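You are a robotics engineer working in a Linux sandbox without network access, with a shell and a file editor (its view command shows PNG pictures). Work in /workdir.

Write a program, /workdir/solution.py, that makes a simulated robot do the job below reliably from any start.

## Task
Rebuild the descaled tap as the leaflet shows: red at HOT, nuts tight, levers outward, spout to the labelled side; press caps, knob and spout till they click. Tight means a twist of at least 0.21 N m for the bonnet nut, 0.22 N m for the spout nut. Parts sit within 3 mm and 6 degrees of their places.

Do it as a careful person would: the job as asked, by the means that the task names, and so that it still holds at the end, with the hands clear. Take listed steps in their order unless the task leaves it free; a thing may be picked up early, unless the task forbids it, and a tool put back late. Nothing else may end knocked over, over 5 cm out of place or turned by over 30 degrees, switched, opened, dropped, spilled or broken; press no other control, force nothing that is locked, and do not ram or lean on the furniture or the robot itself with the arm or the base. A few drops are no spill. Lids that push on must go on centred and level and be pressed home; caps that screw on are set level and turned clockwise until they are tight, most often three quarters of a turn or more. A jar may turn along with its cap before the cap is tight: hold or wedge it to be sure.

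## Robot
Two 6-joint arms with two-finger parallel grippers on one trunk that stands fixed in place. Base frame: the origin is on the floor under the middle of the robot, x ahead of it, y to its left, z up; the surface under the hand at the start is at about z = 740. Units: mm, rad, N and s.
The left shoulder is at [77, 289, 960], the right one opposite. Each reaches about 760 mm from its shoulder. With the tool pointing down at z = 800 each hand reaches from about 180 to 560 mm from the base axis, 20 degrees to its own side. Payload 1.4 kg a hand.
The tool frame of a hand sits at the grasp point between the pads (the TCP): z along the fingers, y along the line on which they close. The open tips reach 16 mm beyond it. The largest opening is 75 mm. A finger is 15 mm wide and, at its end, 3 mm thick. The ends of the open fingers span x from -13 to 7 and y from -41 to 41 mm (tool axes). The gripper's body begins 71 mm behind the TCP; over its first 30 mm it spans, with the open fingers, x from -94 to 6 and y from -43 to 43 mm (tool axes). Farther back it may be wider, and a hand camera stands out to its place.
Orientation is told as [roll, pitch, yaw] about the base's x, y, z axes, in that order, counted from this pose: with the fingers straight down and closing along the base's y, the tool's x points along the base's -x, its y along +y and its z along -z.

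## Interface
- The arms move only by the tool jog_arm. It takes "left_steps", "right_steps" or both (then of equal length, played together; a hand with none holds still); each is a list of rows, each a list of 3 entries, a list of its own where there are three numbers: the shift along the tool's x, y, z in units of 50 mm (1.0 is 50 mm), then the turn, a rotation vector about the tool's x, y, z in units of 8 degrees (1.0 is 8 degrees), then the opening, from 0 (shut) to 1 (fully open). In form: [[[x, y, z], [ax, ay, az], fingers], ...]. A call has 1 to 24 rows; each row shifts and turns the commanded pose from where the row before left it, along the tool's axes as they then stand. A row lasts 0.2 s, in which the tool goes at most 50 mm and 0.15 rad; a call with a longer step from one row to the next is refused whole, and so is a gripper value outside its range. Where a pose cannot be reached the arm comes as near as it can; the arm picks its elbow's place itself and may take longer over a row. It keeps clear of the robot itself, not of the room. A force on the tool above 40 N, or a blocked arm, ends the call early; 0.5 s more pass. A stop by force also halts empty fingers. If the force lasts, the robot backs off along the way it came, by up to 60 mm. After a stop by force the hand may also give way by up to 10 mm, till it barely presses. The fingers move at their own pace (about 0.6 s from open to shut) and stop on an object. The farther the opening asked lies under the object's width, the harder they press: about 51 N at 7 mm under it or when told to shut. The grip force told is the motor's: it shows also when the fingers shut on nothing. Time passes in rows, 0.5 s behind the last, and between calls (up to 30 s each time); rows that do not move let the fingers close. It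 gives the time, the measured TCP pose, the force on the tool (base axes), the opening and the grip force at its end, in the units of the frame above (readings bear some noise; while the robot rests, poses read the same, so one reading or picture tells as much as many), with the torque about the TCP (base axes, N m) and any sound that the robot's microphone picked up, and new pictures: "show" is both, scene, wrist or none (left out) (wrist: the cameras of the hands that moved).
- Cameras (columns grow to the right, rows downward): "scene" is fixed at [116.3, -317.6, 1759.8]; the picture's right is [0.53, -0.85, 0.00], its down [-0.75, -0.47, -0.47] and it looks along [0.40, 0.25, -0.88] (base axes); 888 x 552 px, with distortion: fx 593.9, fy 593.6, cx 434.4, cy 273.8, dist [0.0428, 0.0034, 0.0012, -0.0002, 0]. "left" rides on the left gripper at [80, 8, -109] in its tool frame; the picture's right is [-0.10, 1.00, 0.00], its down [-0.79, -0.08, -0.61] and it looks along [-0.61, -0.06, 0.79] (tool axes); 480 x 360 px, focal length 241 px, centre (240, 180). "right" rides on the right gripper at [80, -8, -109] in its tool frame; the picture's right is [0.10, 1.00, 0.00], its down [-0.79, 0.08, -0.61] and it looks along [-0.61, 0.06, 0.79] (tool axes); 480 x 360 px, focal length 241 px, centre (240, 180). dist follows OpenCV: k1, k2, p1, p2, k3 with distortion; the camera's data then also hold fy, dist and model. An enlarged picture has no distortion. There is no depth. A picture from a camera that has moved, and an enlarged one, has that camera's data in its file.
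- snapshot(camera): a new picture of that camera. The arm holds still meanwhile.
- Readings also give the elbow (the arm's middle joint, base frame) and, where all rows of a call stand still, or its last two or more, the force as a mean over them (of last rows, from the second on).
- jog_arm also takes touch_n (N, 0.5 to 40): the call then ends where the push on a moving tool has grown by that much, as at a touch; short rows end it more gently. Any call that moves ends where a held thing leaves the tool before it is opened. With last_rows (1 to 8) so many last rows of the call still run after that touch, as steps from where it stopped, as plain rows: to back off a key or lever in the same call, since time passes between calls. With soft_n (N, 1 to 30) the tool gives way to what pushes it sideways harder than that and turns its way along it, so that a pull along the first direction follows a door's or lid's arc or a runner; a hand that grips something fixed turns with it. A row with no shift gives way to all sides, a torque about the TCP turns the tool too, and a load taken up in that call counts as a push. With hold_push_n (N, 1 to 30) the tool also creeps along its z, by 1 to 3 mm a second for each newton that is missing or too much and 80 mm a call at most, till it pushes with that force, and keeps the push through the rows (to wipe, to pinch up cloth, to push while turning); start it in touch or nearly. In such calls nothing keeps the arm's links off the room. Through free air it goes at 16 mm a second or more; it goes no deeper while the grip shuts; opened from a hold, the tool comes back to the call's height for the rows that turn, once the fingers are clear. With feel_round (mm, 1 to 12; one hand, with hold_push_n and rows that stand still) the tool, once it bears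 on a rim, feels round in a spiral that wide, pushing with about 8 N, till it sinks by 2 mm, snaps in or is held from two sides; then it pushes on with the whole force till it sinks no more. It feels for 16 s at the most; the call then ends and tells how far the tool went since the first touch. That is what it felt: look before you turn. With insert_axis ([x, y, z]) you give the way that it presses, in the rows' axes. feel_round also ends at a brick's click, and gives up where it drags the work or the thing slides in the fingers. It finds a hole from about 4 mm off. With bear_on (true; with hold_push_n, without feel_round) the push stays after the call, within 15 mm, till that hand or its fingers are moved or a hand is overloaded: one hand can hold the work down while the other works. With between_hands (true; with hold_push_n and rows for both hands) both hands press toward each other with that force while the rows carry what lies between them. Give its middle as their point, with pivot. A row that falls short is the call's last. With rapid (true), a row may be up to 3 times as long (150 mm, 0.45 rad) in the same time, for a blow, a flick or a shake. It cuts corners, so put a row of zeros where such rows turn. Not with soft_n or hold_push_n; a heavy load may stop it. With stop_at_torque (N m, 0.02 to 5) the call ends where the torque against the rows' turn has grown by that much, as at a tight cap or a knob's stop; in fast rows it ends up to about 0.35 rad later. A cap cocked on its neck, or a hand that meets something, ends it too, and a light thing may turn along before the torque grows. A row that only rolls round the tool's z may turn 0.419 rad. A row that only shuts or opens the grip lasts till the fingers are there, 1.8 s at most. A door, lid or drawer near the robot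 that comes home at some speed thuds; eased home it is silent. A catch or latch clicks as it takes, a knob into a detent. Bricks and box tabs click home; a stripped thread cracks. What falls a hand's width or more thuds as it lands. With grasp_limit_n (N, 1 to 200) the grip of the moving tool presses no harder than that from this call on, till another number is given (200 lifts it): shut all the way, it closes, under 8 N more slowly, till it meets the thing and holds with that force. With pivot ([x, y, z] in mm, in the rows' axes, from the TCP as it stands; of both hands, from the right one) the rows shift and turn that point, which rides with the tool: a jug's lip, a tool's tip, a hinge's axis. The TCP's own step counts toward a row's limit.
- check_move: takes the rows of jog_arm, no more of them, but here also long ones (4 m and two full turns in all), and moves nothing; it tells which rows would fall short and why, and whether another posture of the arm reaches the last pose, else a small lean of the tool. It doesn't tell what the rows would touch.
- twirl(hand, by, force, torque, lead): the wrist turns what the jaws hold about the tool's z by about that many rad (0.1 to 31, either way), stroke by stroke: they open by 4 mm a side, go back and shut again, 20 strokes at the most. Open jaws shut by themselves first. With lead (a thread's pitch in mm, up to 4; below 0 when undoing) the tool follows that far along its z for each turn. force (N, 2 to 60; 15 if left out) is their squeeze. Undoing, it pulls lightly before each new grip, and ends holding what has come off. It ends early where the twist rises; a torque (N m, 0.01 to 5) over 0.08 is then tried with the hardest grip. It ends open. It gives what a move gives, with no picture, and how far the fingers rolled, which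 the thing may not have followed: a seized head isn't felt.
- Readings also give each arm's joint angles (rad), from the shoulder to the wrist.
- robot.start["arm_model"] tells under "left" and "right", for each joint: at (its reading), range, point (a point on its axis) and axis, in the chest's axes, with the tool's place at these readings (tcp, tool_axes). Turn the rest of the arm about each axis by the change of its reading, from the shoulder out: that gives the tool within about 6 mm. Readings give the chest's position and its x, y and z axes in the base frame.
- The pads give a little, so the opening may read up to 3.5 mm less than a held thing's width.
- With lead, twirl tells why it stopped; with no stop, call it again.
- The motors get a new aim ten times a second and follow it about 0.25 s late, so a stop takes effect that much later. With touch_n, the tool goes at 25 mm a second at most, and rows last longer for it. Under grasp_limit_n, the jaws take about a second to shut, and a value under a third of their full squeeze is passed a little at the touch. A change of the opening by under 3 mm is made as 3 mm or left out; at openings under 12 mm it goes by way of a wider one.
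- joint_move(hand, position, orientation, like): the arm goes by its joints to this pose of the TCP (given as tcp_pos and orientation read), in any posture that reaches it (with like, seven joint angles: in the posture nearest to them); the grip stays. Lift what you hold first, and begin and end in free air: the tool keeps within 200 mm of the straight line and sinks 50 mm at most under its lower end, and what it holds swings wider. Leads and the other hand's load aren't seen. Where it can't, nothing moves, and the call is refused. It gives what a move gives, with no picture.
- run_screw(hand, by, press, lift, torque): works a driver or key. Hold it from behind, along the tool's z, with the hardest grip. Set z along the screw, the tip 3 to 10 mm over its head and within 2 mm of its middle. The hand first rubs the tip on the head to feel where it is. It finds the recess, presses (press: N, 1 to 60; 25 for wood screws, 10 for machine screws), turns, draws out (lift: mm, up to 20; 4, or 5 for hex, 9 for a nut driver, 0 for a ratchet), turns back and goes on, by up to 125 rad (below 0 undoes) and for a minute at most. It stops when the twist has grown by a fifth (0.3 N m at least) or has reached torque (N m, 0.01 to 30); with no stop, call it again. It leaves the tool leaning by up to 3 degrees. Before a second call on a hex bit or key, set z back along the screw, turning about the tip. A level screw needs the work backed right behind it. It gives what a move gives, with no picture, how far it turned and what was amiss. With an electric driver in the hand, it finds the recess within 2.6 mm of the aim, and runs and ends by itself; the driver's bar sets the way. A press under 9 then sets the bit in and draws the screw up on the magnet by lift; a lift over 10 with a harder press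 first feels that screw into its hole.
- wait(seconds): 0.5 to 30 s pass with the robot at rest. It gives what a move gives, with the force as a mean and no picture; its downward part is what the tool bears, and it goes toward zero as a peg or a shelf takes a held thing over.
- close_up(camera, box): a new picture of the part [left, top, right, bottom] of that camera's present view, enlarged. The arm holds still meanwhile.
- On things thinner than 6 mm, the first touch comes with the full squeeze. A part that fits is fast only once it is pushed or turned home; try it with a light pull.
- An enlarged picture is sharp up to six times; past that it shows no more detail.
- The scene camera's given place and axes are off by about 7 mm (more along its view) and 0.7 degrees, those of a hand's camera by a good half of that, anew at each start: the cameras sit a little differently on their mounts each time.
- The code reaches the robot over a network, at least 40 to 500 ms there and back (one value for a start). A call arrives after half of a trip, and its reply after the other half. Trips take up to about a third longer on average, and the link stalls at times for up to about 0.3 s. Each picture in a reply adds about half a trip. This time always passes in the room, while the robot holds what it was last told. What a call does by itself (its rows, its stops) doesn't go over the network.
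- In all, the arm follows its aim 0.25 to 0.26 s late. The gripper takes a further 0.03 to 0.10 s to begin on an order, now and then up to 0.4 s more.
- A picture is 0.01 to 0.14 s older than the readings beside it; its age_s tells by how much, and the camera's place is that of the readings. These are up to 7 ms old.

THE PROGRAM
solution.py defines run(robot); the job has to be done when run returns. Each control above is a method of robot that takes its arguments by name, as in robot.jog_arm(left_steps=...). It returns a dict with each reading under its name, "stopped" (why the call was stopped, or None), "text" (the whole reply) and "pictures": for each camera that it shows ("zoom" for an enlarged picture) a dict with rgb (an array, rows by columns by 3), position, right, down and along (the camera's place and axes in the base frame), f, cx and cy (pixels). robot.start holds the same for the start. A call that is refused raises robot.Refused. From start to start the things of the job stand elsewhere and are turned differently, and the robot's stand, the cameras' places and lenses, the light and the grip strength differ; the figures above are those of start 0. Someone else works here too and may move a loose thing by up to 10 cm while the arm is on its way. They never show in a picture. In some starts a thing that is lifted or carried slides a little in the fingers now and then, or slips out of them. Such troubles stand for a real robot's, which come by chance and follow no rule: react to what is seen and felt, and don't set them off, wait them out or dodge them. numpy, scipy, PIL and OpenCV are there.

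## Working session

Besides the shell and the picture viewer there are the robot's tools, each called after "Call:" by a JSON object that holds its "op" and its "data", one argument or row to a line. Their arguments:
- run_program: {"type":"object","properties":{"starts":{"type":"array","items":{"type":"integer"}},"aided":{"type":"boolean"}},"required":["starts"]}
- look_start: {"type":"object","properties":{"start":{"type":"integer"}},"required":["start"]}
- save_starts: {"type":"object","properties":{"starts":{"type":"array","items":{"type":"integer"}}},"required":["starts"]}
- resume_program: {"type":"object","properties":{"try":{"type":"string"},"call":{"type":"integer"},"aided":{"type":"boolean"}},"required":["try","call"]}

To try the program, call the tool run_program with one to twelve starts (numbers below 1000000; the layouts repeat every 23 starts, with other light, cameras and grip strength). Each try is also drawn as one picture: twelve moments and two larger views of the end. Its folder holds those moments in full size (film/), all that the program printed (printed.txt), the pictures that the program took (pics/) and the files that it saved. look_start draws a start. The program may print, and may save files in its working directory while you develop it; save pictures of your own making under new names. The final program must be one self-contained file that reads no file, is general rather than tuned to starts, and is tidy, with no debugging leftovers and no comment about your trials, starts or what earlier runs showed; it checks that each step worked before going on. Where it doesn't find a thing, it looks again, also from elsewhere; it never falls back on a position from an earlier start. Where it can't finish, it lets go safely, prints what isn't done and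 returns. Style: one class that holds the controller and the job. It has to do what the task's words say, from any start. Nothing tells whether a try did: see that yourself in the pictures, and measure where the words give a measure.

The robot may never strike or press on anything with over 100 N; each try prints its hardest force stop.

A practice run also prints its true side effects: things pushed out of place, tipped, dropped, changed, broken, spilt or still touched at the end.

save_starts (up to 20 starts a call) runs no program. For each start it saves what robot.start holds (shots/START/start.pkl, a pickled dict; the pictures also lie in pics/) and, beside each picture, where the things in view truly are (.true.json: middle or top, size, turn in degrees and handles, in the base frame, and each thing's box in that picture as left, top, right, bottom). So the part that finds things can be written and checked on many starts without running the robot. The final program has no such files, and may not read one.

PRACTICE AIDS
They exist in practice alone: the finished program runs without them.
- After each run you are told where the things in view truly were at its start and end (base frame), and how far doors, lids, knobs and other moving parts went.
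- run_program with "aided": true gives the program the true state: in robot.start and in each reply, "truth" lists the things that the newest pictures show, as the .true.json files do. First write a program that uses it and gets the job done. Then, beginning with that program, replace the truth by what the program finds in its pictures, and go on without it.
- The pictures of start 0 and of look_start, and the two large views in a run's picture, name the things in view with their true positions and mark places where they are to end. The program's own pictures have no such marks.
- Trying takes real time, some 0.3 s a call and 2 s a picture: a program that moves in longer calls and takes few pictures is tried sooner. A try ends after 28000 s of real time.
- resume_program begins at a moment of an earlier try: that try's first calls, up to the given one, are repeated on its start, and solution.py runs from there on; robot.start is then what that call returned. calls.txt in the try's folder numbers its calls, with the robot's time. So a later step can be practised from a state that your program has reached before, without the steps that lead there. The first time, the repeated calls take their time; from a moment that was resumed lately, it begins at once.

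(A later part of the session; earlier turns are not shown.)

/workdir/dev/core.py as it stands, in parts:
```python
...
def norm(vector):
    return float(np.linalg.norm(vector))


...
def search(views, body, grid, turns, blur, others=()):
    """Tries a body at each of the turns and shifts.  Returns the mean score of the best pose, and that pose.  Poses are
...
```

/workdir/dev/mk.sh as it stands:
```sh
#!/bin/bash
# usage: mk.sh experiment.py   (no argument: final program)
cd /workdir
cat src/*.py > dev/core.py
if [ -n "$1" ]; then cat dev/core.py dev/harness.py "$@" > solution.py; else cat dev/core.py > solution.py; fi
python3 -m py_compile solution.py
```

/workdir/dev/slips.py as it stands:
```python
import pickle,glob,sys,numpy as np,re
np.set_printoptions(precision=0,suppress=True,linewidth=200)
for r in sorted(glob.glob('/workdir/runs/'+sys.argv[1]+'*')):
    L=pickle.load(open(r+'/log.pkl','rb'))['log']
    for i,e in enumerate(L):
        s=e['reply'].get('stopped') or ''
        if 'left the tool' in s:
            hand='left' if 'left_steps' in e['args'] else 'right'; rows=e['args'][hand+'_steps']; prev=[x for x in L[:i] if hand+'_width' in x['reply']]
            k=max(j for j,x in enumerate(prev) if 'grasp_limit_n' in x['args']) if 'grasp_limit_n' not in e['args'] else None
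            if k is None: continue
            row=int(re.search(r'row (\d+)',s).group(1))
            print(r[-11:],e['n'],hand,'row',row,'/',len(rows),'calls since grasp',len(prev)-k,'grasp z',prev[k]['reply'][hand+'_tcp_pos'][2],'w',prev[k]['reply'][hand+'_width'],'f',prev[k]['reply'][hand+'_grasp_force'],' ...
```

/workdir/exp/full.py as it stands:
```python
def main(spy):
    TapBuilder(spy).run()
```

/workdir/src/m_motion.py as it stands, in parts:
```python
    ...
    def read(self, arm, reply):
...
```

```bash
cd /workdir && rm -rf runs/04* runs/055* && df -h . | tail -1 && dev/mk.sh exp/lib.py exp/full.py; cat dev/sum.py; cat exp/inj.py
```

```text
/dev/vda        252G   12G   70G  15% /
import sys,re
for run in sys.argv[1:]:
    print('---',run); out=[]; prev=0
    for l in open(run+'/trace.txt'):
        if l.startswith('##'): w=l.split(); out.append('[%s %s%s'%(w[1][:4],[x for x in w if x in('left','right')][0][0],'+' if 'relay' in l else '')+']')
        elif l.startswith('== checkpoint') and l.split()[2][0] not in 'hf': w=l.split(); out.append('%s@%s/%ds'%(w[2],w[4],float(w[6])-prev)); prev=float(w[6])
        elif l.startswith('== checkpoint f'): out.append(l.split()[2])
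        elif l[0] not in ' =#' and not l.startswith('Not done'): out.append('\n  !! '+l.strip()[:110]+' ')
    print(' '.join(out))
def truth_near(b,point,tag):
    v=b.look(None,point,260); tr=b.robot.log[-1]['reply'].get('truth') or []
    tr=tr['things'] if isinstance(tr,dict) else tr
    odd=[(t['name'],t['centre'],t['yaw'],t['tilt']) for t in tr if t.get('tilt',0)>10 or norm(np.array(t['centre'][:2])-point[:2])<45]
    print('   TRUTH',tag,odd); OUT.setdefault('drops',[]).append((b.robot.n,tag,point,tr,slim(v)))
def main(spy):
    b=TapBuilder(spy); st=Record(i=-1,drops=None); _fetch,_fit=b.fetch,b.fit
    def fetch(part):
        _fetch(part)
        if st.i in st.drops:
            st.drops.remove(st.i); rng=st.rng; arm=part.route[0]; print('=== drop test',part.name,'call',spy.n,'t',spy.last['t'])
            h=rng.uniform(0,90); way=unit((part.seat[:3,3]-b.tool(arm)[:3,3])*[1,1,0])*rng.uniform(0,.4)+UP
            goal=b.raised(arm,shifted(b.tool(arm),(h+(20 if part.name in RACKED else 0))*way),0); b.move(arm,goal)
            arm.opening=max(arm.width,part.kind.width)+3.2; b.move(arm,b.raised(arm,shifted(goal,20*way),0),8)
            print('   dropped from',b.tool(arm)[:3,3]-TABLE*UP); arm.opening=0; b.set_fingers(arm,0)
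            truth_near(b,b.tool(arm)[:3,3]*[1,1,0]+TABLE*UP,part.name+' dropped'); raise Setback('DROP')
    def fit(*step):
        if st.drops is None:
            st.rng=np.random.default_rng(int(abs(b.tap.pose[0,3])*1000)%100000)
            st.drops=[int(st.rng.choice(c)) for c in DROPS]
        st.i+=1
        try: _fit(*step)
        except Exception as s:
            print('FAILED',step,s)
            if not isinstance(s,Setback): traceback.print_exc(file=__import__('sys').stdout)
            for a in b.arms:
                if a.held: b.withdraw(a)
            for p in b.parts:
                if (p.name,p.colour)==step[:2] and p.state=='lost': p.state='gone'; p.pose=frame([2000,0,0]); break
    b.fetch,b.fit=fetch,fit; b.run()
DROPS=[(6,7),(8,9,10,10),(11,12,13,15,16,15),(17,17,18)]
```

Call:
{"op": "run_program", "data": {
  "starts": [92,93,94,95,96,97,98,99,100,101,102,103],
  "aided": true
}}

```text
start 92: the program ran to its end; ended at 3536 s after 1640 calls; force stops 0; side effects: none; picture: runs/057_start92/film.png
truly, at the start (base frame, mm): trim ring middle [369.0, -192.0, 744.0], turned -80.0 degrees; trim ring middle [371.0, -320.0, 744.0], turned -101.0 degrees; trim ring middle [384.0, -412.0, 744.0], turned -81.0 degrees; seat washer middle [444.0, 128.0, 745.0], turned -129.0 degrees; red cartridge middle [585.0, 220.0, 791.0], turned -90.0 degrees; valve bell middle [466.0, -293.0, 761.0], turned -101.0 degrees; tap lever middle [586.0, -317.0, 746.0], turned -84.0 degrees; seat washer middle [404.0, 152.0, 745.0], turned -96.0 degrees; blue cartridge middle [585.0, 275.0, 791.0], turned -90.0 degrees; valve bell middle [478.0, -440.0, 761.0], turned -72.0 degrees; tap lever middle [613.0, -439.0, 746.0], turned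 -103.0 degrees; spout seal middle [362.0, 84.0, 745.0], turned -57.0 degrees; lift rod middle [585.0, 165.0, 785.0], turned -90.0 degrees; bonnet nut middle [483.0, 173.0, 747.0], turned -93.0 degrees; red index cap middle [537.0, -397.0, 746.0], turned -108.0 degrees; bonnet nut middle [518.0, 233.0, 747.0], turned -111.0 degrees
truly, at the end (base frame, mm): trim ring middle [520.0, -100.0, 794.0], turned -105.0 degrees; trim ring middle [520.0, -25.0, 794.0], turned -66.0 degrees; trim ring middle [520.0, -176.0, 794.0], turned -45.0 degrees; valve bell middle [519.0, -24.0, 819.0], turned -68.0 degrees; tap lever middle [520.0, -202.0, 846.0], turned -90.0 degrees; valve bell middle [519.0, -176.0, 819.0], turned -36.0 degrees; tap lever middle [520.0, 3.0, 846.0], turned 90.0 degrees; lift rod middle [553.0, -100.0, 835.0], turned -99.0 degrees; red index cap middle [520.0, -24.0, 860.0], turned -67.0 degrees; blue index cap middle [520.0, -176.0, 860.0], turned -81.0 degrees; spout nut middle [520.0, -100.0, 818.0], turned -18.0 degrees; swan neck spout middle [473.0, -101.0, 894.0], turned -90.0 degrees; rod knob middle [553.0, -100.0, 882.0], turned -56.0 degrees
The tap is rebuilt.
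calls 1640 sim t 3535.3 real 3982 cpu 279

start 93: the program ran to its end; ended at 2969 s after 1641 calls; force stops 0; side effects: none; picture: runs/057_start93/film.png
truly, at the start (base frame, mm): trim ring middle [373.0, -230.0, 744.0], turned -107.0 degrees; trim ring middle [363.0, -357.0, 744.0], turned -91.0 degrees; trim ring middle [411.0, -479.0, 744.0], turned -71.0 degrees; seat washer middle [353.0, 28.0, 745.0], turned -93.0 degrees; red cartridge middle [585.0, 220.0, 791.0], turned -90.0 degrees; valve bell middle [587.0, -268.0, 761.0], turned -83.0 degrees; tap lever middle [673.0, -278.0, 746.0], turned -60.0 degrees; seat washer middle [402.0, 138.0, 745.0], turned -100.0 degrees; blue cartridge middle [585.0, 275.0, 791.0], turned -90.0 degrees; valve bell middle [464.0, -372.0, 761.0], turned -80.0 degrees; tap lever middle [622.0, -400.0, 746.0], turned -102.0 degrees; spout seal middle [397.0, 54.0, 745.0], turned -74.0 degrees; lift rod middle [585.0, 165.0, 785.0], turned -90.0 degrees; bonnet nut middle [476.0, 181.0, 747.0], turned -130.0 degrees; red index cap middle [537.0, -374.0, 746.0], turned -54.0 degrees; bonnet nut middle [461.0, 275.0, 747.0], turned -109.0 degrees
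truly, at the end (base frame, mm): trim ring middle [519.0, -24.0, 794.0], turned -69.0 degrees; trim ring middle [520.0, -176.0, 794.0], turned -64.0 degrees; trim ring middle [520.0, -100.0, 794.0], turned -51.0 degrees; valve bell middle [520.0, -176.0, 819.0], turned -42.0 degrees; tap lever middle [519.0, 2.0, 846.0], turned 91.0 degrees; valve bell middle [519.0, -24.0, 819.0], turned -40.0 degrees; tap lever middle [520.0, -203.0, 846.0], turned -90.0 degrees; spout seal middle [520.0, -100.0, 811.0], turned -104.0 degrees; lift rod middle [553.0, -100.0, 835.0], turned -101.0 degrees; red index cap middle [520.0, -24.0, 860.0], turned -15.0 degrees; blue index cap middle [520.0, -177.0, 860.0], turned -74.0 degrees; spout nut middle [520.0, -100.0, 818.0], turned -40.0 degrees; swan neck spout middle [473.0, -101.0, 894.0], turned -89.0 degrees; rod knob middle [553.0, -100.0, 882.0], turned -56.0 degrees
The tap is rebuilt.
calls 1641 sim t 2969.1 real 3368 cpu 285

start 94: the program ran to its end; ended at 2870 s after 1651 calls; force stops 0; side effects: none; picture: runs/057_start94/film.png
truly, at the start (base frame, mm): trim ring middle [372.0, -281.0, 744.0], turned -95.0 degrees; trim ring middle [384.0, -354.0, 744.0], turned -68.0 degrees; trim ring middle [389.0, -428.0, 744.0], turned -91.0 degrees; seat washer middle [360.0, 155.0, 745.0], turned -118.0 degrees; red cartridge middle [585.0, 220.0, 791.0], turned -90.0 degrees; valve bell middle [467.0, -313.0, 761.0], turned -100.0 degrees; tap lever middle [640.0, -301.0, 746.0], turned -110.0 degrees; seat washer middle [365.0, 201.0, 745.0], turned -69.0 degrees; blue cartridge middle [585.0, 275.0, 791.0], turned -90.0 degrees; valve bell middle [474.0, -417.0, 761.0], turned -106.0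 degrees; tap lever middle [586.0, -469.0, 746.0], turned -95.0 degrees; spout seal middle [362.0, -52.0, 745.0], turned -80.0 degrees; lift rod middle [585.0, 165.0, 785.0], turned -90.0 degrees; bonnet nut middle [474.0, 178.0, 747.0], turned -80.0 degrees; red index cap middle [582.0, -399.0, 746.0], turned -109.0 degrees; bonnet nut middle [459.0, 291.0, 747.0], turned -118.0 degrees
truly, at the end (base frame, mm): trim ring middle [520.0, -25.0, 794.0], turned -68.0 degrees; trim ring middle [519.0, -100.0, 794.0], turned -67.0 degrees; trim ring middle [520.0, -176.0, 794.0], turned -56.0 degrees; valve bell middle [519.0, -24.0, 819.0], turned -66.0 degrees; tap lever middle [520.0, -202.0, 846.0], turned -90.0 degrees; valve bell middle [520.0, -176.0, 819.0], turned -78.0 degrees; tap lever middle [520.0, 2.0, 846.0], turned 89.0 degrees; spout seal middle [520.0, -100.0, 811.0], turned -88.0 degrees; lift rod middle [553.0, -100.0, 835.0], turned -98.0 degrees; red index cap middle [520.0, -24.0, 860.0], turned -70.0 degrees; blue index cap middle [520.0, -176.0, 860.0], turned -49.0 degrees; spout nut middle [520.0, -100.0, 818.0], turned -4.0 degrees; swan neck spout middle [473.0, -102.0, 894.0], turned -88.0 degrees; rod knob middle [553.0, -100.0, 882.0], turned -63.0 degrees
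seal: the arm stopped: stopped in row 6 (right hand): the held thing left the tool; the co | The tap is rebuilt.
calls 1651 sim t 2869.6 real 3371 cpu 284

start 95: the program ran to its end; ended at 3254 s after 1751 calls; force stops 0; side effects: none; picture: runs/057_start95/film.png
truly, at the start (base frame, mm): trim ring middle [398.0, -146.0, 744.0], turned -117.0 degrees; trim ring middle [378.0, -332.0, 744.0], turned -69.0 degrees; trim ring middle [364.0, -454.0, 744.0], turned -86.0 degrees; seat washer middle [378.0, 158.0, 745.0], turned -77.0 degrees; red cartridge middle [585.0, 220.0, 791.0], turned -90.0 degrees; valve bell middle [458.0, -272.0, 761.0], turned -86.0 degrees; tap lever middle [630.0, -273.0, 746.0], turned -88.0 degrees; seat washer middle [404.0, 97.0, 745.0], turned -121.0 degrees; blue cartridge middle [585.0, 275.0, 791.0], turned -90.0 degrees; valve bell middle [463.0, -377.0, 761.0], turned -128.0 degrees; tap lever middle [688.0, -367.0, 746.0], turned -109.0 degrees; spout seal middle [360.0, -12.0, 745.0], turned -68.0 degrees; lift rod middle [585.0, 165.0, 785.0], turned -90.0 degrees; bonnet nut middle [465.0, 180.0, 747.0], turned -93.0 degrees; red index cap middle [402.0, -262.0, 746.0], turned -74.0 degrees; bonnet nut middle [385.0, 242.0, 747.0], turned -121.0 degrees
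truly, at the end (base frame, mm): trim ring middle [520.0, -24.0, 794.0], turned -69.0 degrees; trim ring middle [520.0, -176.0, 794.0], turned -48.0 degrees; trim ring middle [520.0, -100.0, 794.0], turned -67.0 degrees; valve bell middle [519.0, -176.0, 819.0], turned -104.0 degrees; tap lever middle [519.0, -202.0, 846.0], turned -90.0 degrees; valve bell middle [519.0, -24.0, 819.0], turned -87.0 degrees; tap lever middle [520.0, 2.0, 846.0], turned 90.0 degrees; spout seal middle [519.0, -100.0, 811.0], turned -87.0 degrees; lift rod middle [553.0, -100.0, 835.0], turned -86.0 degrees; red index cap middle [520.0, -24.0, 860.0], turned -47.0 degrees; blue index cap middle [520.0, -176.0, 860.0], turned -65.0 degrees; spout nut middle [520.0, -100.0, 818.0], turned -45.0 degrees; swan neck spout middle [473.0, -100.0, 894.0], turned -90.0 degrees; rod knob middle [553.0, -100.0, 882.0], turned -95.0 degrees
bonnet nut: it is not where it was | The tap is rebuilt.
calls 1751 sim t 3254.1 real 3582 cpu 309

start 96: the program ran to its end; ended at 3727 s after 1900 calls; force stops 0; side effects: none; picture: runs/057_start96/film.png
truly, at the start (base frame, mm): trim ring middle [406.0, -224.0, 744.0], turned -99.0 degrees; trim ring middle [378.0, -322.0, 744.0], turned -89.0 degrees; trim ring middle [421.0, -468.0, 744.0], turned -68.0 degrees; seat washer middle [407.0, 106.0, 745.0], turned -110.0 degrees; red cartridge middle [585.0, 220.0, 791.0], turned -90.0 degrees; valve bell middle [456.0, -318.0, 761.0], turned -94.0 degrees; tap lever middle [654.0, -234.0, 746.0], turned -107.0 degrees; seat washer middle [395.0, 159.0, 745.0], turned -57.0 degrees; blue cartridge middle [585.0, 275.0, 791.0], turned -90.0 degrees; valve bell middle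 [466.0, -394.0, 761.0], turned -99.0 degrees; tap lever middle [647.0, -447.0, 746.0], turned -127.0 degrees; spout seal middle [421.0, 46.0, 745.0], turned -59.0 degrees; lift rod middle [585.0, 165.0, 785.0], turned -90.0 degrees; bonnet nut middle [490.0, 169.0, 747.0], turned -106.0 degrees; red index cap middle [553.0, -404.0, 746.0], turned -92.0 degrees; bonnet nut middle [437.0, 271.0, 747.0], turned -120.0 degrees
truly, at the end (base frame, mm): trim ring middle [520.0, -24.0, 794.0], turned -64.0 degrees; trim ring middle [520.0, -176.0, 794.0], turned -89.0 degrees; trim ring middle [520.0, -100.0, 794.0], turned -21.0 degrees; valve bell middle [519.0, -24.0, 819.0], turned -61.0 degrees; tap lever middle [520.0, -202.0, 846.0], turned -89.0 degrees; valve bell middle [519.0, -176.0, 819.0], turned -70.0 degrees; tap lever middle [519.0, 2.0, 846.0], turned 90.0 degrees; spout seal middle [520.0, -101.0, 811.0], turned -79.0 degrees; lift rod middle [553.0, -100.0, 835.0], turned -86.0 degrees; red index cap middle [520.0, -24.0, 860.0], turned -47.0 degrees; blue index cap middle [520.0, -176.0, 860.0], turned -64.0 degrees; spout nut middle [520.0, -100.0, 818.0], turned -40.0 degrees; swan neck spout middle [473.0, -101.0, 894.0], turned -89.0 degrees; rod knob middle [553.0, -100.0, 882.0], turned -78.0 degrees
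ring: it is not where it was | lever: it is not where it was | lever: the arm stopped: stopped in row 7 (right hand): the held thing left the tool; the c | The tap is rebuilt.
calls 1900 sim t 3726.6 real 4309 cpu 318

start 97: the program ran to its end; ended at 3499 s after 1812 calls; force stops 0; side effects: none; picture: runs/057_start97/film.png
truly, at the start (base frame, mm): trim ring middle [374.0, -210.0, 744.0], turned -93.0 degrees; trim ring middle [388.0, -364.0, 744.0], turned -84.0 degrees; trim ring middle [405.0, -453.0, 744.0], turned -75.0 degrees; seat washer middle [420.0, 91.0, 745.0], turned -67.0 degrees; red cartridge middle [585.0, 220.0, 791.0], turned -90.0 degrees; valve bell middle [471.0, -296.0, 761.0], turned -105.0 degrees; tap lever middle [610.0, -320.0, 746.0], turned -115.0 degrees; seat washer middle [389.0, 213.0, 745.0], turned -73.0 degrees; blue cartridge middle [585.0, 275.0, 791.0], turned -90.0 degrees; valve bell middle [483.0, -419.0, 761.0], turned -103.0 degrees; tap lever middle [596.0, -455.0, 746.0], turned -119.0 degrees; spout seal middle [356.0, 32.0, 745.0], turned -78.0 degrees; lift rod middle [585.0, 165.0, 785.0], turned -90.0 degrees; bonnet nut middle [502.0, 175.0, 747.0], turned -80.0 degrees; red index cap middle [599.0, -241.0, 746.0], turned -62.0 degrees; bonnet nut middle [387.0, 261.0, 747.0], turned -94.0 degrees
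truly, at the end (base frame, mm): trim ring middle [520.0, -24.0, 794.0], turned -55.0 degrees; trim ring middle [521.0, -100.0, 794.0], turned -36.0 degrees; trim ring middle [520.0, -176.0, 794.0], turned -38.0 degrees; seat washer middle [520.0, -24.0, 801.0], turned -71.0 degrees; valve bell middle [520.0, -24.0, 819.0], turned -63.0 degrees; tap lever middle [520.0, -202.0, 846.0], turned -89.0 degrees; valve bell middle [520.0, -176.0, 819.0], turned -73.0 degrees; tap lever middle [519.0, 2.0, 846.0], turned 91.0 degrees; lift rod middle [553.0, -100.0, 835.0], turned -101.0 degrees; red index cap middle [520.0, -24.0, 860.0], turned -97.0 degrees; blue index cap middle [520.0, -176.0, 860.0], turned -54.0 degrees; spout nut middle [520.0, -100.0, 818.0], turned -35.0 degrees; swan neck spout middle [473.0, -100.0, 894.0], turned -90.0 degrees; rod knob middle [553.0, -100.0, 882.0], turned -39.0 degrees
seal: it does not go home | washer: it is not where it was | The tap is rebuilt.
calls 1812 sim t 3499.0 real 3856 cpu 291

start 98: the program ran to its end; ended at 4131 s after 1989 calls; force stops 0; side effects: none; picture: runs/057_start98/film.png
truly, at the start (base frame, mm): trim ring middle [383.0, -271.0, 744.0], turned -58.0 degrees; trim ring middle [367.0, -350.0, 744.0], turned -99.0 degrees; trim ring middle [372.0, -433.0, 744.0], turned -73.0 degrees; seat washer middle [382.0, 63.0, 745.0], turned -99.0 degrees; red cartridge middle [585.0, 220.0, 791.0], turned -90.0 degrees; valve bell middle [480.0, -318.0, 761.0], turned -86.0 degrees; tap lever middle [604.0, -273.0, 746.0], turned -53.0 degrees; seat washer middle [375.0, 212.0, 745.0], turned -101.0 degrees; blue cartridge middle [585.0, 275.0, 791.0], turned -90.0 degrees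; valve bell middle [455.0, -396.0, 761.0], turned -85.0 degrees; tap lever middle [684.0, -421.0, 746.0], turned -102.0 degrees; spout seal middle [419.0, 105.0, 745.0], turned -100.0 degrees; lift rod middle [585.0, 165.0, 785.0], turned -90.0 degrees; bonnet nut middle [464.0, 183.0, 747.0], turned -113.0 degrees; red index cap middle [525.0, -403.0, 746.0], turned -74.0 degrees; bonnet nut middle [437.0, 284.0, 747.0], turned -92.0 degrees
truly, at the end (base frame, mm): trim ring middle [519.0, -176.0, 794.0], turned -48.0 degrees; trim ring middle [520.0, -24.0, 794.0], turned -60.0 degrees; trim ring middle [521.0, -101.0, 794.0], turned -150.0 degrees; valve bell middle [519.0, -176.0, 819.0], turned -62.0 degrees; tap lever middle [520.0, -203.0, 846.0], turned -89.0 degrees; valve bell middle [519.0, -24.0, 819.0], turned -34.0 degrees; tap lever middle [519.0, 2.0, 846.0], turned 91.0 degrees; lift rod middle [553.0, -100.0, 835.0], turned -100.0 degrees; red index cap middle [520.0, -24.0, 860.0], turned -28.0 degrees; blue index cap middle [520.0, -176.0, 860.0], turned -18.0 degrees; spout nut middle [520.0, -100.0, 818.0], turned -43.0 degrees; swan neck spout middle [473.0, -101.0, 894.0], turned -89.0 degrees; rod knob middle [553.0, -100.0, 882.0], turned -46.0 degrees
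spout nut: the arm stopped: stopped in row 13 (right hand): the held thing left the tool;  | The tap is rebuilt.
calls 1989 sim t 4130.7 real 4815 cpu 297

start 99: the program ran to its end; ended at 3503 s after 1721 calls; force stops 0; side effects: none; picture: runs/057_start99/film.png
truly, at the start (base frame, mm): trim ring middle [372.0, -146.0, 744.0], turned -100.0 degrees; trim ring middle [377.0, -278.0, 744.0], turned -93.0 degrees; trim ring middle [364.0, -396.0, 744.0], turned -83.0 degrees; seat washer middle [368.0, 144.0, 745.0], turned -63.0 degrees; red cartridge middle [585.0, 220.0, 791.0], turned -90.0 degrees; valve bell middle [463.0, -280.0, 761.0], turned -93.0 degrees; tap lever middle [581.0, -304.0, 746.0], turned -96.0 degrees; seat washer middle [424.0, 119.0, 745.0], turned -66.0 degrees; blue cartridge middle [585.0, 275.0, 791.0], turned -90.0 degrees; valve bell middle [470.0, -414.0, 761.0], turned -92.0 degrees; tap lever middle [634.0, -413.0, 746.0], turned -90.0 degrees; spout seal middle [406.0, 22.0, 745.0], turned -77.0 degrees; lift rod middle [585.0, 165.0, 785.0], turned -90.0 degrees; bonnet nut middle [513.0, 203.0, 747.0], turned -105.0 degrees; red index cap middle [520.0, -352.0, 746.0], turned -78.0 degrees; bonnet nut middle [455.0, 233.0, 747.0], turned -81.0 degrees
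truly, at the end (base frame, mm): trim ring middle [520.0, -24.0, 794.0], turned -66.0 degrees; trim ring middle [519.0, -177.0, 794.0], turned -83.0 degrees; trim ring middle [520.0, -100.0, 794.0], turned -28.0 degrees; valve bell middle [519.0, -24.0, 819.0], turned -63.0 degrees; tap lever middle [519.0, -202.0, 846.0], turned -91.0 degrees; valve bell middle [519.0, -176.0, 819.0], turned -61.0 degrees; tap lever middle [520.0, 2.0, 846.0], turned 90.0 degrees; spout seal middle [520.0, -100.0, 811.0], turned -98.0 degrees; lift rod middle [553.0, -100.0, 835.0], turned -80.0 degrees; red index cap middle [520.0, -24.0, 860.0], turned -41.0 degrees; blue index cap middle [520.0, -176.0, 860.0], turned -107.0 degrees; spout nut middle [520.0, -100.0, 818.0], turned -58.0 degrees; swan neck spout middle [473.0, -100.0, 894.0], turned -90.0 degrees; rod knob middle [553.0, -100.0, 882.0], turned -32.0 degrees
washer: the fingers missed it | The tap is rebuilt.
calls 1721 sim t 3503.3 real 4091 cpu 318

start 100: the program ran to its end; ended at 3263 s after 1631 calls; force stops 0; side effects: none; picture: runs/057_start100/film.png
truly, at the start (base frame, mm): trim ring middle [389.0, -277.0, 744.0], turned -92.0 degrees; trim ring middle [382.0, -348.0, 744.0], turned -96.0 degrees; trim ring middle [376.0, -450.0, 744.0], turned -76.0 degrees; seat washer middle [371.0, 58.0, 745.0], turned -115.0 degrees; red cartridge middle [585.0, 220.0, 791.0], turned -90.0 degrees; valve bell middle [407.0, -190.0, 761.0], turned -75.0 degrees; tap lever middle [589.0, -262.0, 746.0], turned -114.0 degrees; seat washer middle [460.0, 237.0, 745.0], turned -61.0 degrees; blue cartridge middle [585.0, 275.0, 791.0], turned -90.0 degrees; valve bell middle [463.0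, -330.0, 761.0], turned -109.0 degrees; tap lever middle [646.0, -420.0, 746.0], turned -71.0 degrees; spout seal middle [416.0, 43.0, 745.0], turned -76.0 degrees; lift rod middle [585.0, 165.0, 785.0], turned -90.0 degrees; bonnet nut middle [490.0, 179.0, 747.0], turned -113.0 degrees; red index cap middle [529.0, -398.0, 746.0], turned -73.0 degrees; bonnet nut middle [383.0, 250.0, 747.0], turned -112.0 degrees
truly, at the end (base frame, mm): trim ring middle [520.0, -176.0, 794.0], turned -82.0 degrees; trim ring middle [520.0, -101.0, 794.0], turned -95.0 degrees; trim ring middle [520.0, -24.0, 794.0], turned -20.0 degrees; valve bell middle [519.0, -24.0, 819.0], turned -61.0 degrees; tap lever middle [520.0, 2.0, 846.0], turned 90.0 degrees; valve bell middle [519.0, -176.0, 819.0], turned -90.0 degrees; tap lever middle [519.0, -202.0, 846.0], turned -90.0 degrees; spout seal middle [520.0, -100.0, 811.0], turned -83.0 degrees; lift rod middle [553.0, -100.0, 835.0], turned -101.0 degrees; red index cap middle [520.0, -24.0, 860.0], turned -31.0 degrees; blue index cap middle [519.0, -176.0, 860.0], turned -82.0 degrees; spout nut middle [520.0, -100.0, 818.0], turned -37.0 degrees; swan neck spout middle [473.0, -101.0, 894.0], turned -90.0 degrees; rod knob middle [553.0, -100.0, 882.0], turned -38.0 degrees
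The tap is rebuilt.
calls 1631 sim t 3262.4 real 3663 cpu 276

start 101: the program ran to its end; ended at 3426 s after 1898 calls; force stops 0; side effects: none; picture: runs/057_start101/film.png
truly, at the start (base frame, mm): trim ring middle [394.0, -260.0, 744.0], turned -94.0 degrees; trim ring middle [432.0, -346.0, 744.0], turned -78.0 degrees; trim ring middle [374.0, -425.0, 744.0], turned -106.0 degrees; seat washer middle [463.0, 193.0, 745.0], turned -121.0 degrees; red cartridge middle [585.0, 220.0, 791.0], turned -90.0 degrees; valve bell middle [387.0, -184.0, 761.0], turned -84.0 degrees; tap lever middle [597.0, -286.0, 746.0], turned -114.0 degrees; seat washer middle [378.0, 146.0, 745.0], turned -109.0 degrees; blue cartridge middle [585.0, 275.0, 791.0], turned -90.0 degrees; valve bell middle [483.0, -421.0, 761.0], turned -88.0 degrees; tap lever middle [631.0, -457.0, 746.0], turned -128.0 degrees; spout seal middle [429.0, -3.0, 745.0], turned -87.0 degrees; lift rod middle [585.0, 165.0, 785.0], turned -90.0 degrees; bonnet nut middle [443.0, 64.0, 747.0], turned -84.0 degrees; red index cap middle [620.0, -381.0, 746.0], turned -52.0 degrees; bonnet nut middle [415.0, 280.0, 747.0], turned -92.0 degrees
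truly, at the end (base frame, mm): trim ring middle [520.0, -100.0, 794.0], turned -112.0 degrees; trim ring middle [519.0, -177.0, 794.0], turned -58.0 degrees; trim ring middle [521.0, -24.0, 794.0], turned -54.0 degrees; valve bell middle [520.0, -24.0, 819.0], turned -72.0 degrees; tap lever middle [521.0, -203.0, 846.0], turned -89.0 degrees; valve bell middle [520.0, -176.0, 819.0], turned -59.0 degrees; tap lever middle [520.0, 2.0, 846.0], turned 90.0 degrees; spout seal middle [520.0, -100.0, 811.0], turned -83.0 degrees; lift rod middle [553.0, -101.0, 835.0], turned -101.0 degrees; bonnet nut middle [520.0, -24.0, 821.0], turned -29.0 degrees; red index cap middle [520.0, -24.0, 860.0], turned -13.0 degrees; blue index cap middle [520.0, -176.0, 860.0], turned -75.0 degrees; spout nut middle [520.0, -100.0, 818.0], turned -35.0 degrees; swan neck spout middle [473.0, -101.0, 894.0], turned -90.0 degrees; rod knob middle [553.0, -101.0, 882.0], turned -56.0 degrees
The tap is rebuilt.
calls 1898 sim t 3426.2 real 4038 cpu 307

start 102: the program ran to its end; ended at 3065 s after 1730 calls; force stops 0; side effects: none; picture: runs/057_start102/film.png
truly, at the start (base frame, mm): trim ring middle [398.0, -164.0, 744.0], turned -67.0 degrees; trim ring middle [375.0, -358.0, 744.0], turned -106.0 degrees; trim ring middle [395.0, -460.0, 744.0], turned -76.0 degrees; seat washer middle [381.0, 133.0, 745.0], turned -70.0 degrees; red cartridge middle [585.0, 220.0, 791.0], turned -90.0 degrees; valve bell middle [461.0, -276.0, 761.0], turned -89.0 degrees; tap lever middle [613.0, -254.0, 746.0], turned -107.0 degrees; seat washer middle [489.0, 204.0, 745.0], turned -74.0 degrees; blue cartridge middle [585.0, 275.0, 791.0], turned -90.0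 degrees; valve bell middle [479.0, -398.0, 761.0], turned -105.0 degrees; tap lever middle [584.0, -389.0, 746.0], turned -93.0 degrees; spout seal middle [421.0, 89.0, 745.0], turned -110.0 degrees; lift rod middle [585.0, 165.0, 785.0], turned -90.0 degrees; bonnet nut middle [444.0, 178.0, 747.0], turned -96.0 degrees; red index cap middle [625.0, -353.0, 746.0], turned -86.0 degrees; bonnet nut middle [449.0, 290.0, 747.0], turned -125.0 degrees
truly, at the end (base frame, mm): trim ring middle [520.0, -24.0, 794.0], turned -19.0 degrees; trim ring middle [519.0, -177.0, 794.0], turned -81.0 degrees; trim ring middle [519.0, -100.0, 794.0], turned -53.0 degrees; valve bell middle [519.0, -176.0, 819.0], turned -80.0 degrees; tap lever middle [519.0, -202.0, 846.0], turned -91.0 degrees; valve bell middle [519.0, -24.0, 819.0], turned -60.0 degrees; tap lever middle [519.0, 2.0, 846.0], turned 91.0 degrees; spout seal middle [520.0, -100.0, 811.0], turned -115.0 degrees; lift rod middle [553.0, -100.0, 835.0], turned -85.0 degrees; red index cap middle [520.0, -24.0, 860.0], turned -50.0 degrees; blue index cap middle [520.0, -176.0, 860.0], turned -90.0 degrees; spout nut middle [520.0, -100.0, 818.0], turned -19.0 degrees; swan neck spout middle [473.0, -101.0, 894.0], turned -90.0 degrees; rod knob middle [553.0, -100.0, 882.0], turned -71.0 degrees
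washer: the arm stopped: stopped in row 5 (left hand): the held thing left the tool; the c | The tap is rebuilt.
calls 1730 sim t 3064.7 real 3483 cpu 280

start 103: the program ran to its end; ended at 3399 s after 1699 calls; force stops 0; side effects: none; picture: runs/057_start103/film.png
truly, at the start (base frame, mm): trim ring middle [439.0, -279.0, 744.0], turned -92.0 degrees; trim ring middle [405.0, -359.0, 744.0], turned -84.0 degrees; trim ring middle [382.0, -438.0, 744.0], turned -98.0 degrees; seat washer middle [372.0, 21.0, 745.0], turned -84.0 degrees; red cartridge middle [585.0, 220.0, 791.0], turned -90.0 degrees; valve bell middle [407.0, -206.0, 761.0], turned -93.0 degrees; tap lever middle [631.0, -252.0, 746.0], turned -112.0 degrees; seat washer middle [350.0, 102.0, 745.0], turned -100.0 degrees; blue cartridge middle [585.0, 275.0, 791.0], turned -90.0 degrees; valve bell middle [471.0, -435.0, 761.0], turned -103.0 degrees; tap lever middle [635.0, -430.0, 746.0], turned -119.0 degrees; spout seal middle [446.0, 162.0, 745.0], turned -86.0 degrees; lift rod middle [585.0, 165.0, 785.0], turned -90.0 degrees; bonnet nut middle [497.0, 172.0, 747.0], turned -93.0 degrees; red index cap middle [477.0, -375.0, 746.0], turned -88.0 degrees; bonnet nut middle [441.0, 250.0, 747.0], turned -124.0 degrees
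truly, at the end (base frame, mm): trim ring middle [519.0, -176.0, 794.0], turned -80.0 degrees; trim ring middle [520.0, -100.0, 794.0], turned -81.0 degrees; trim ring middle [520.0, -24.0, 794.0], turned -44.0 degrees; seat washer middle [520.0, -176.0, 801.0], turned -100.0 degrees; valve bell middle [520.0, -24.0, 819.0], turned -72.0 degrees; tap lever middle [520.0, -202.0, 846.0], turned -89.0 degrees; valve bell middle [519.0, -176.0, 819.0], turned -71.0 degrees; tap lever middle [520.0, 3.0, 846.0], turned 90.0 degrees; lift rod middle [553.0, -100.0, 835.0], turned -85.0 degrees; red index cap middle [520.0, -23.0, 860.0], turned -46.0 degrees; blue index cap middle [520.0, -176.0, 860.0], turned -143.0 degrees; spout nut middle [520.0, -100.0, 818.0], turned -2.0 degrees; swan neck spout middle [473.0, -100.0, 894.0], turned -90.0 degrees; rod knob middle [553.0, -100.0, 882.0], turned -74.0 degrees
lever: the arm stopped: stopped in row 6 (right hand): the held thing left the tool; the c | The tap is rebuilt.
calls 1699 sim t 3398.9 real 3891 cpu 292
```

```bash
cd /workdir && cat > dev/ver.py <<'E'
import pickle,glob,sys,re,numpy as np
WANT={'trim ring':[(520,y,794) for y in(-24,-100,-176)],'seat washer':[(520,y,801) for y in(-24,-176)],'spout seal':[(520,-100,811)],'red cartridge':[(520,-24,833)],'blue cartridge':[(520,-176,833)],
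'bonnet nut':[(520,y,821) for y in(-24,-176)],'spout nut':[(520,-100,818)],'valve bell':[(520,y,819) for y in(-24,-176)],'tap lever':[(520,2,846),(520,-202,846)],'red index cap':[(520,-24,860)],'blue index cap':[(520,-176,860)],
'lift rod':[(553,-100,835)],'rod knob':[(553,-100,882)],'swan neck spout':[(473,-100,894)]}
for r in sorted(glob.glob('/workdir/runs/'+sys.argv[1]+'*'),key=lambda r:int(r.split('start')[1])):
    L=pickle.load(open(r+'/log.pkl','rb'))['log']; T=open(r+'/trace.txt').read(); last={}
    for e in L:
        for x in e['reply'].get('truth') or []:
            for w in WANT.get(x['name'],[]):
                if np.linalg.norm(np.array(x['centre'][:2])-w[:2])<30 and x['centre'][2]>780: last[x['name'],w]=x
    bad=[]
    if last:
      for k,ws in WANT.items():
        for w in ws:
            x=last.get((k,w))
            if not x: bad.append(k+' unseen'); continue
            d=np.array(x['centre'])-w
            if np.linalg.norm(d)>1.8 or x['tilt']>2: bad.append('%s %s t%d'%(k,d.astype(int).tolist(),x['tilt']))
    sounds=[]; marks=[(int(n),t) for t,n in re.findall(r'== checkpoint (\d+) call (\d+)',T)]
    for e in L:
        for s in re.findall('heard: (.*)',e['reply'].get('text','')):
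            step=next((t for n,t in marks if n>=e['n']),'?'); sounds.append('%s:%s'%(step,s[:14]))
    tq=[]
    for blk in re.split(r'\n## ',T):
        tw=[float(x) for x in re.findall(r'twist -?\d+ -?\d+ (-?[\d.]+)',blk)]
        if 'nut' in blk[:12] and len(tw)>3: tq.append('%.2f/%.2f(%d)'%(tw[-1],np.median(tw[:5]),len(tw)))
    f=max(np.linalg.norm(e['reply'][h+'_contact_force']) for e in L for h in('left','right') if h+'_contact_force' in e['reply'])
    print(r.split('_')[1],bad,' '.join(sounds),' '.join(tq),'Fmax %.0f'%f)
E
python3 dev/ver.py 057; python3 dev/slips.py 057 | cut -c1-200; grep -c "no low road" runs/057*/trace.txt | tr '\n' ' '
```

```text
start92 ['spout nut unseen', 'rod knob unseen', 'swan neck spout unseen'] 15:snap 16:snap 18:snap 19:snap 0.54/0.08(20) 0.61/0.08(20) 0.60/0.09(21) Fmax 25
start93 ['spout nut unseen', 'blue index cap unseen', 'rod knob unseen', 'swan neck spout unseen'] 15:snap 16:snap 18:snap 19:snap 0.52/0.09(21) 0.71/0.08(23) 0.52/0.08(20) Fmax 24
start94 ['spout nut unseen', 'blue index cap unseen', 'rod knob unseen', 'swan neck spout unseen'] 15:snap 16:snap 18:snap 19:snap 0.54/0.09(20) 0.59/0.06(20) 0.60/0.07(20) Fmax 25
start95 ['spout nut unseen', 'rod knob unseen', 'swan neck spout unseen'] 15:snap 16:snap 18:snap 19:snap 0.57/0.09(20) 0.57/0.09(20) 0.65/0.09(21) Fmax 25
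start96 ['spout nut unseen', 'blue index cap unseen', 'rod knob unseen', 'swan neck spout unseen'] 15:snap 16:snap 18:snap 19:snap 0.58/0.08(20) 0.49/0.09(19) 0.55/0.08(20) Fmax 27
start97 ['spout nut unseen', 'blue index cap unseen', 'rod knob unseen', 'swan neck spout unseen'] 15:snap 16:snap 18:snap 19:snap 0.60/0.10(20) 0.57/0.07(22) 0.50/0.06(19) Fmax 36
start98 ['spout nut unseen', 'blue index cap unseen', 'rod knob unseen', 'swan neck spout unseen'] 15:snap 16:snap 18:snap 19:snap 0.54/0.09(20) 0.63/0.09(20) 0.66/0.09(58) Fmax 21
start99 ['spout nut unseen', 'blue index cap unseen', 'rod knob unseen', 'swan neck spout unseen'] 15:snap 16:snap 18:snap 19:snap 0.49/0.09(20) 0.47/0.06(20) 0.75/0.08(20) Fmax 20
start100 ['spout nut unseen', 'blue index cap unseen', 'rod knob unseen', 'swan neck spout unseen'] 15:snap 16:snap 18:snap 19:snap 0.63/0.08(20) 0.49/0.08(18) 0.76/0.10(22) Fmax 21
start101 ['spout nut unseen', 'blue index cap unseen', 'rod knob unseen', 'swan neck spout unseen'] 15:snap 16:snap 18:snap 19:snap 0.60/0.10(21) 0.64/0.09(22) 0.61/0.08(20) Fmax 22
start102 ['spout nut unseen', 'blue index cap unseen', 'rod knob unseen', 'swan neck spout unseen'] 15:snap 16:snap 18:snap 19:snap 0.58/0.06(20) 0.61/0.08(20) 0.60/0.07(21) Fmax 30
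start103 ['spout nut unseen', 'blue index cap unseen', 'rod knob unseen', 'swan neck spout unseen'] 15:snap 16:snap 18:snap 19:snap 0.58/0.11(20) 0.61/0.09(20) 0.55/0.08(20) Fmax 21
57_start102 434 left row 5 / 5 calls since grasp 13 grasp z 762.6 w 13.7 f 4.6 from [ 514. -175.  850.] to [ 513. -175.  845.] dt 34.7 step 0.0 []
57_start102 436 left row 6 / 8 calls since grasp 15 grasp z 762.6 w 13.7 f 4.6 from [ 513. -176.  845.] to [ 511. -172.  878.] dt 37.8 step 5.8 []
57_start102 442 left row 5 / 5 calls since grasp 19 grasp z 762.6 w 13.7 f 4.6 from [ 512. -174.  845.] to [ 512. -174.  845.] dt 46.7 step 0.0 []
57_start103 1217 right row 6 / 14 calls since grasp 2 grasp z 761.5 w 23.5 f 34.7 from [ 635. -228.  782.] to [ 614. -221.  786.] dt 4.6 step 5.2 []
057_start94 246 right row 6 / 6 calls since grasp 8 grasp z 761.2 w 17.5 f 3.1 from [519. -93. 849.] to [513. -99. 840.] dt 23.9 step 0.0 []
057_start96 1486 right row 7 / 23 calls since grasp 4 grasp z 770.8 w 23.5 f 36.8 from [ 658. -429.  792.] to [ 592. -402.  796.] dt 12.8 step 21.4 []
057_start98 1299 right row 13 / 17 calls since grasp 1 grasp z 807.6 w 42.2 f 36.5 from [ 504. -105.  808.] to [498. -94. 810.] dt 5.2 step 0.3 []
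runs/057_start100/trace.txt:0 runs/057_start101/trace.txt:0 runs/057_start102/trace.txt:0 runs/057_start103/trace.txt:0 runs/057_start92/trace.txt:0 runs/057_start93/trace.txt:0 runs/057_start94/trace.txt:0 runs/057_start95/trace.txt:0 runs/057_start96/trace.txt:0 runs/057_start97/trace.txt:0 runs/057_start98/trace.txt:0 runs/057_start99/trace.txt:0 
```

```bash
cd /workdir && awk '/^## spout nut/{f=1} /^## bell/{f=0} f' runs/057_start98/trace.txt | cut -c1-140 | head -120
```

```text
## spout nut right  tipped 0 ('right', 14, 0) yaw -30 38 call 965
    take 1 [ 440.92 -514.    740.37] [ 1.2  -4.99 38.94 -0.37 -0.29 -1.04]
    take 0.35 [ 441.44 -512.98  740.59] [ 0.08 -1.77 13.49 -0.17  0.09  0.06]
    take 0.07 [ 441.07 -512.75  740.75] [-0.32 -0.19  3.7  -0.1  -0.09 -0.09]
    settled [-0.69 -0.24 -0.62  0.07  0.06 -0.23]
    width 35.3 35.8
    held cam [ 0.84 -1.34 -0.43] grip change [ 0.41  0.43  1.35  0.12 -1.21  0.  ] [0.82]
    line_up 80 h 16.6 [ -0.79   3.05 -12.59  -0.31   1.87   0.11]
    held cam [ 0.6   0.11 -1.1 ] grip change [ 0.1  -0.26  0.1  -0.2  -0.27  0.  ] [0.84]
    line_up 80 h 2.3 [ 0.46 -0.24 -0.   -0.23 -0.26 -0.22]
      dip lead 27 left 6.6 [-3.6 -2.1  0.3]
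      dip lead 34 left 5.4 [-1.8 -1.8  3.5]
      dip lead 39 left 5.3 [-4.7 -2.3  2.7]
      dip lead 44 left 5.2 [-3.4 -1.9  4.6]
      dip lead 49 left 5.0 [-6.3 -2.5  4.3]
    held cam [1.38 0.09 1.02] grip change [-0.1   0.2  -0.14  0.14  0.24 -0.  ] [0.82]
    gate 80 at -3.4 [-1.19  0.31  0.    0.53  1.14  0.  ]
    held cam [0.68 0.72 0.29] grip change [ 0.72  0.44 -0.24  0.9  -1.98  0.  ] [0.84]
      dip lead 27 left 2.9 [-3.  -1.4  2.9]
      dip lead 31 left 2.5 [-6.8 -3.4  1.4]
      dip lead 35 left 2.5 [-7.3 -2.5  2.6]
      dip lead 39 left 1.3 [-6.8 -2.3  2.6]
    held cam [1.34 0.27 0.83] grip change [ 0.13 -0.   -0.05 -0.06 -0.1   0.  ] [0.82]
    twist 0 60 0.07 35.3 
    placed [ 0.99  0.07  4.11  0.16 -0.15 -0.  ] [0.8  0.69 0.81 0.82 0.44 0.65 0.53 0.  ]
    twist 0 60 0.09 35.0 
    twist 0 60 0.1 34.6 
    twist 0 60 0.06 34.6 
    twist 0 60 0.11 34.6 
    placed [ 0.46  0.21  3.19  0.61  0.27 -0.  ] [0.89 0.  ]
    twist 0 60 0.1 34.6 
    twist 0 60 0.08 34.6 
    twist 0 60 0.12 34.6 
    twist 0 60 0.1 34.3 
    placed [ 0.35  0.14  2.12  0.44  0.29 -0.  ] [0.88 0.  ]
    twist 0 60 0.12 34.6 
    twist 0 60 0.1 34.6 
    twist 0 60 0.1 34.3 
    twist 0 60 0.08 34.3 
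    placed [ 0.66 -0.09  1.05  0.64  0.53 -0.  ] [0.88 0.  ]
    twist 0 60 0.05 34.3 
    twist 0 60 0.05 34.3 
    twist 0 60 0.05 34.3 
    twist 0 60 0.1 34.3 
    placed [ 0.39 -0.11  0.09  0.82  0.03 -0.  ] [0.93 0.  ]
    twist 0 60 0.12 47.9 
    twist 0 60 0.15 47.5 
    twist 0 60 0.14 47.5 
    twist 0 60 0.12 46.5 
    placed [ 0.14 -0.22 -0.09  0.48 -0.26  0.  ] [0.93 0.  ]
    twist 0 60 0.14 46.2 
    twist 0 60 0.23 46.2 
    twist 0 60 0.14 46.5 
    twist 0 60 0.17 46.9 
    placed [-0.34 -0.51  0.05  0.49 -0.34  0.  ] [0.94 0.  ]
    twist 0 60 0.13 47.5 
    twist 0 60 0.16 47.9 
    twist 0 60 0.02 42.2 
    twist 0 60 0.15 46.9 
    placed [-0.33 -0.56  0.25  0.51 -0.59  0.  ] [0.89 0.  ]
    twist 0 60 0.2 47.2 
    twist 0 60 0.05 42.2 
    twist 0 60 0.14 47.5 
    twist 0 60 0.17 46.5 
    placed [ 0.03 -0.7   0.09  0.16 -0.21  0.  ] [0.91 0.  ]
    twist 0 60 0.14 46.9 
    twist 0 60 0.06 46.9 
    twist 0 60 0.13 46.9 
    twist 0 60 0.05 42.2 
    placed [ 0.44  0.06 -0.61  0.87 -0.17  0.  ] [0.88 0.  ]
    twist 0 60 0.12 46.5 
    twist 0 60 0.12 46.9 
    twist 0 60 0.08 46.5 
    twist 0 60 0.18 46.5 
    placed [ 0.84  0.52 -0.9   0.95 -0.54  0.01] [0.88 0.  ]
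    twist 0 60 0.12 46.5 
    twist 0 60 0.16 46.9 
    twist 0 60 0.18 46.9 
    twist 0 60 0.04 42.2 
    placed [ 1.18  0.52 -0.63  1.45 -0.24  0.  ] [0.84 0.64 0.49 0.51 0.48 0.49 0.49 0.  ]
    twist 0 60 0.06 44.2 
    twist 0 60 0.11 46.2 
    twist 0 60 0.09 41.2 
    twist 0 60 0.1 41.9 
    placed [ 1.54  0.92 -1.1   1.56 -0.52  0.  ] [0.89 0.  ]
    twist 0 60 0.05 42.2 
    twist 0 60 0.06 42.2 
    twist 0 60 0.14 41.6 
    twist 0 60 0.13 41.2 
    placed [ 1.92  1.06 -0.88  1.97 -0.34 -0.  ] [0.81 0.6  0.55 0.5  0.54 0.53 0.45 0.  ]
   [1299] jog_arm stopped in row 13 (right hand): the held thing left the tool; the commanded pose is now the measured one []
    twist 0 60 0.0 33.7 stopped in row 13 (right hand): the held thing left the tool; the commanded pose is now the measured one
spout nut: the arm stopped: stopped in row 13 (right hand): the held thing left the tool; the commanded pose is now the measured one
== checkpoint f1299 call 1299 t 2874.8
    placed [ 0.28  0.03  0.1   0.16 -0.09 -0.  ] [0.93 0.  ]
    take 1 [ 515.72 -101.39  797.85] [ 2.33 -1.24 44.67  0.48  0.28  1.11]
    take 0.35 [ 515.23 -102.46  797.33] [ 2.11  0.4  17.12  0.44 -0.51  0.25]
    take 0.07 [ 516.37 -101.09  797.12] [-0.37 -1.53  4.54 -0.67  0.14  0.12]
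    settled [ 0.39  0.22 -0.67  0.04  0.19  0.55]
    width 35.3 36.0
    held cam [-0.46 -0.88 -0.88] grip change [ 0.72  1.42  0.68  0.64 -0.05 -0.  ] [0.86]
    twist -1 60 0.13 34.6 
    placed [ 1.7   2.1  -1.16 -0.08 -1.55 -0.61] [0.77 0.73 0.47 0.43 0.35 0.35 0.36 0.  ]
   [1329] jog_arm stopped in row 4 (right hand): the torque grew by the amount asked; the commanded pose is now the measured one []
    twist 0 60 -0.26 34.3 stopped in row 4 (right hand): the torque grew by the amount asked; the commanded pose is now the measured one
    twist 5 8 0.48 34.3 
    twist 8 11 0.66 34.3 
== checkpoint h1335 call 1335 t 2945.4
    placed [ 0.5   0.33 -0.34 -1.42 -1.55  0.  ] [0.77 0.82 0.79 0.54 0.53 0.  ]
== checkpoint 10 call 1337 t 2945.4
```

```bash
cd /workdir && python3 - <<'E'
import pickle,re
for s in (98,97,93,101):
    T=open('runs/057_start%d/trace.txt'%s).read(); n0=int(re.search(r'## spout nut.* call (\d+)',T).group(1)); n1=int(re.search(r'checkpoint 10 call (\d+)',T).group(1))
    L=pickle.load(open('runs/057_start%d/log.pkl'%s,'rb'))['log']
    print(s,re.search(r'## spout nut.*',T).group(0))
    print(' shut',[e['reply']['right_tcp_pos'][2] for e in L if n0<e['n']<n1 and 'grasp_limit_n' in e['args']][:24])
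    print(' twist',[e['reply']['right_tcp_pos'][2] for e in L if n0<e['n']<n1 and 'stop_at_torque' in e['args']][:24])
    i=[e['n'] for e in L if n0<e['n']<n1 and 'stop_at_torque' in e['args']][0]
    print(' before',[(e['reply']['right_tcp_pos'][2]) for e in L if i-22<e['n']<i and 'right_tcp_pos' in e['reply']])
E
```

```text
98 ## spout nut right  tipped 0 ('right', 14, 0) yaw -30 38 call 965
 shut [767.4, 829.9, 827.1, 828.5, 829.4, 826.7, 822.8, 824.4, 820.3, 823.3, 822.5, 816.9, 816.9, 816.5, 817.0, 816.7, 816.7, 811.0, 812.4, 811.5, 809.5, 811.8, 813.6, 808.7]
 twist [829.3, 830.1, 827.4, 828.9, 829.4, 826.8, 822.9, 825.1, 820.7, 823.7, 823.0, 817.6, 817.6, 817.3, 817.5, 817.4, 817.0, 811.8, 813.4, 812.3, 810.2, 812.8, 814.4, 809.9]
 before [849.9, 849.5, 849.6, 842.3, 842.1, 841.9, 841.8, 841.6, 828.5, 828.5, 828.2, 828.2, 828.0]
97 ## spout nut right  tipped 0 ('right', 20, 0) yaw -26 39 call 1047
 shut [764.9, 828.2, 828.1, 827.6, 827.1, 827.5, 827.0, 826.3, 826.7, 826.5, 825.5, 825.6, 824.8, 825.3, 823.5, 823.7, 823.3, 822.8]
 twist [828.1, 828.1, 828.3, 827.7, 827.2, 827.2, 826.8, 826.3, 826.7, 826.5, 825.7, 825.7, 824.7, 825.5, 823.8, 823.7, 823.4, 823.3]
 before [850.8, 850.8, 850.8, 851.2, 851.4, 851.4, 840.8, 830.8, 828.1, 828.0, 827.9]
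93 ## spout nut right  tipped 0 ('right', 14, 0) yaw -22 38 call 886
 shut [766.1, 828.6, 827.7, 829.0, 827.2, 826.9, 828.3, 828.1, 824.8, 827.3, 828.6, 825.4, 827.1, 826.0, 826.1, 825.5, 825.9, 826.4, 826.3]
 twist [829.3, 828.9, 828.3, 829.7, 827.4, 827.7, 828.4, 828.5, 825.5, 827.7, 829.3, 825.7, 827.5, 826.6, 826.4, 826.2, 826.4, 826.5, 826.8]
 before [851.7, 852.0, 852.2, 852.2, 853.0, 844.1, 841.6, 841.1, 832.1, 830.7, 828.0, 828.0]
101 ## spout nut right  tipped 0 ('right', 20, 0) yaw -30 39 call 1020
 shut [766.1, 822.9, 822.2, 822.8, 821.3, 823.7, 818.7, 820.5, 821.5, 822.8, 821.7, 821.4, 820.2, 821.2, 819.5, 819.1, 818.5, 819.1]
 twist [828.3, 822.5, 821.8, 822.0, 820.9, 823.0, 818.3, 819.7, 820.9, 822.1, 821.3, 820.9, 819.8, 820.6, 818.9, 818.4, 817.9, 819.4]
 before [844.6, 850.0, 850.1, 849.9, 841.6, 841.4, 841.1, 841.0, 835.9, 831.4, 828.3]
```

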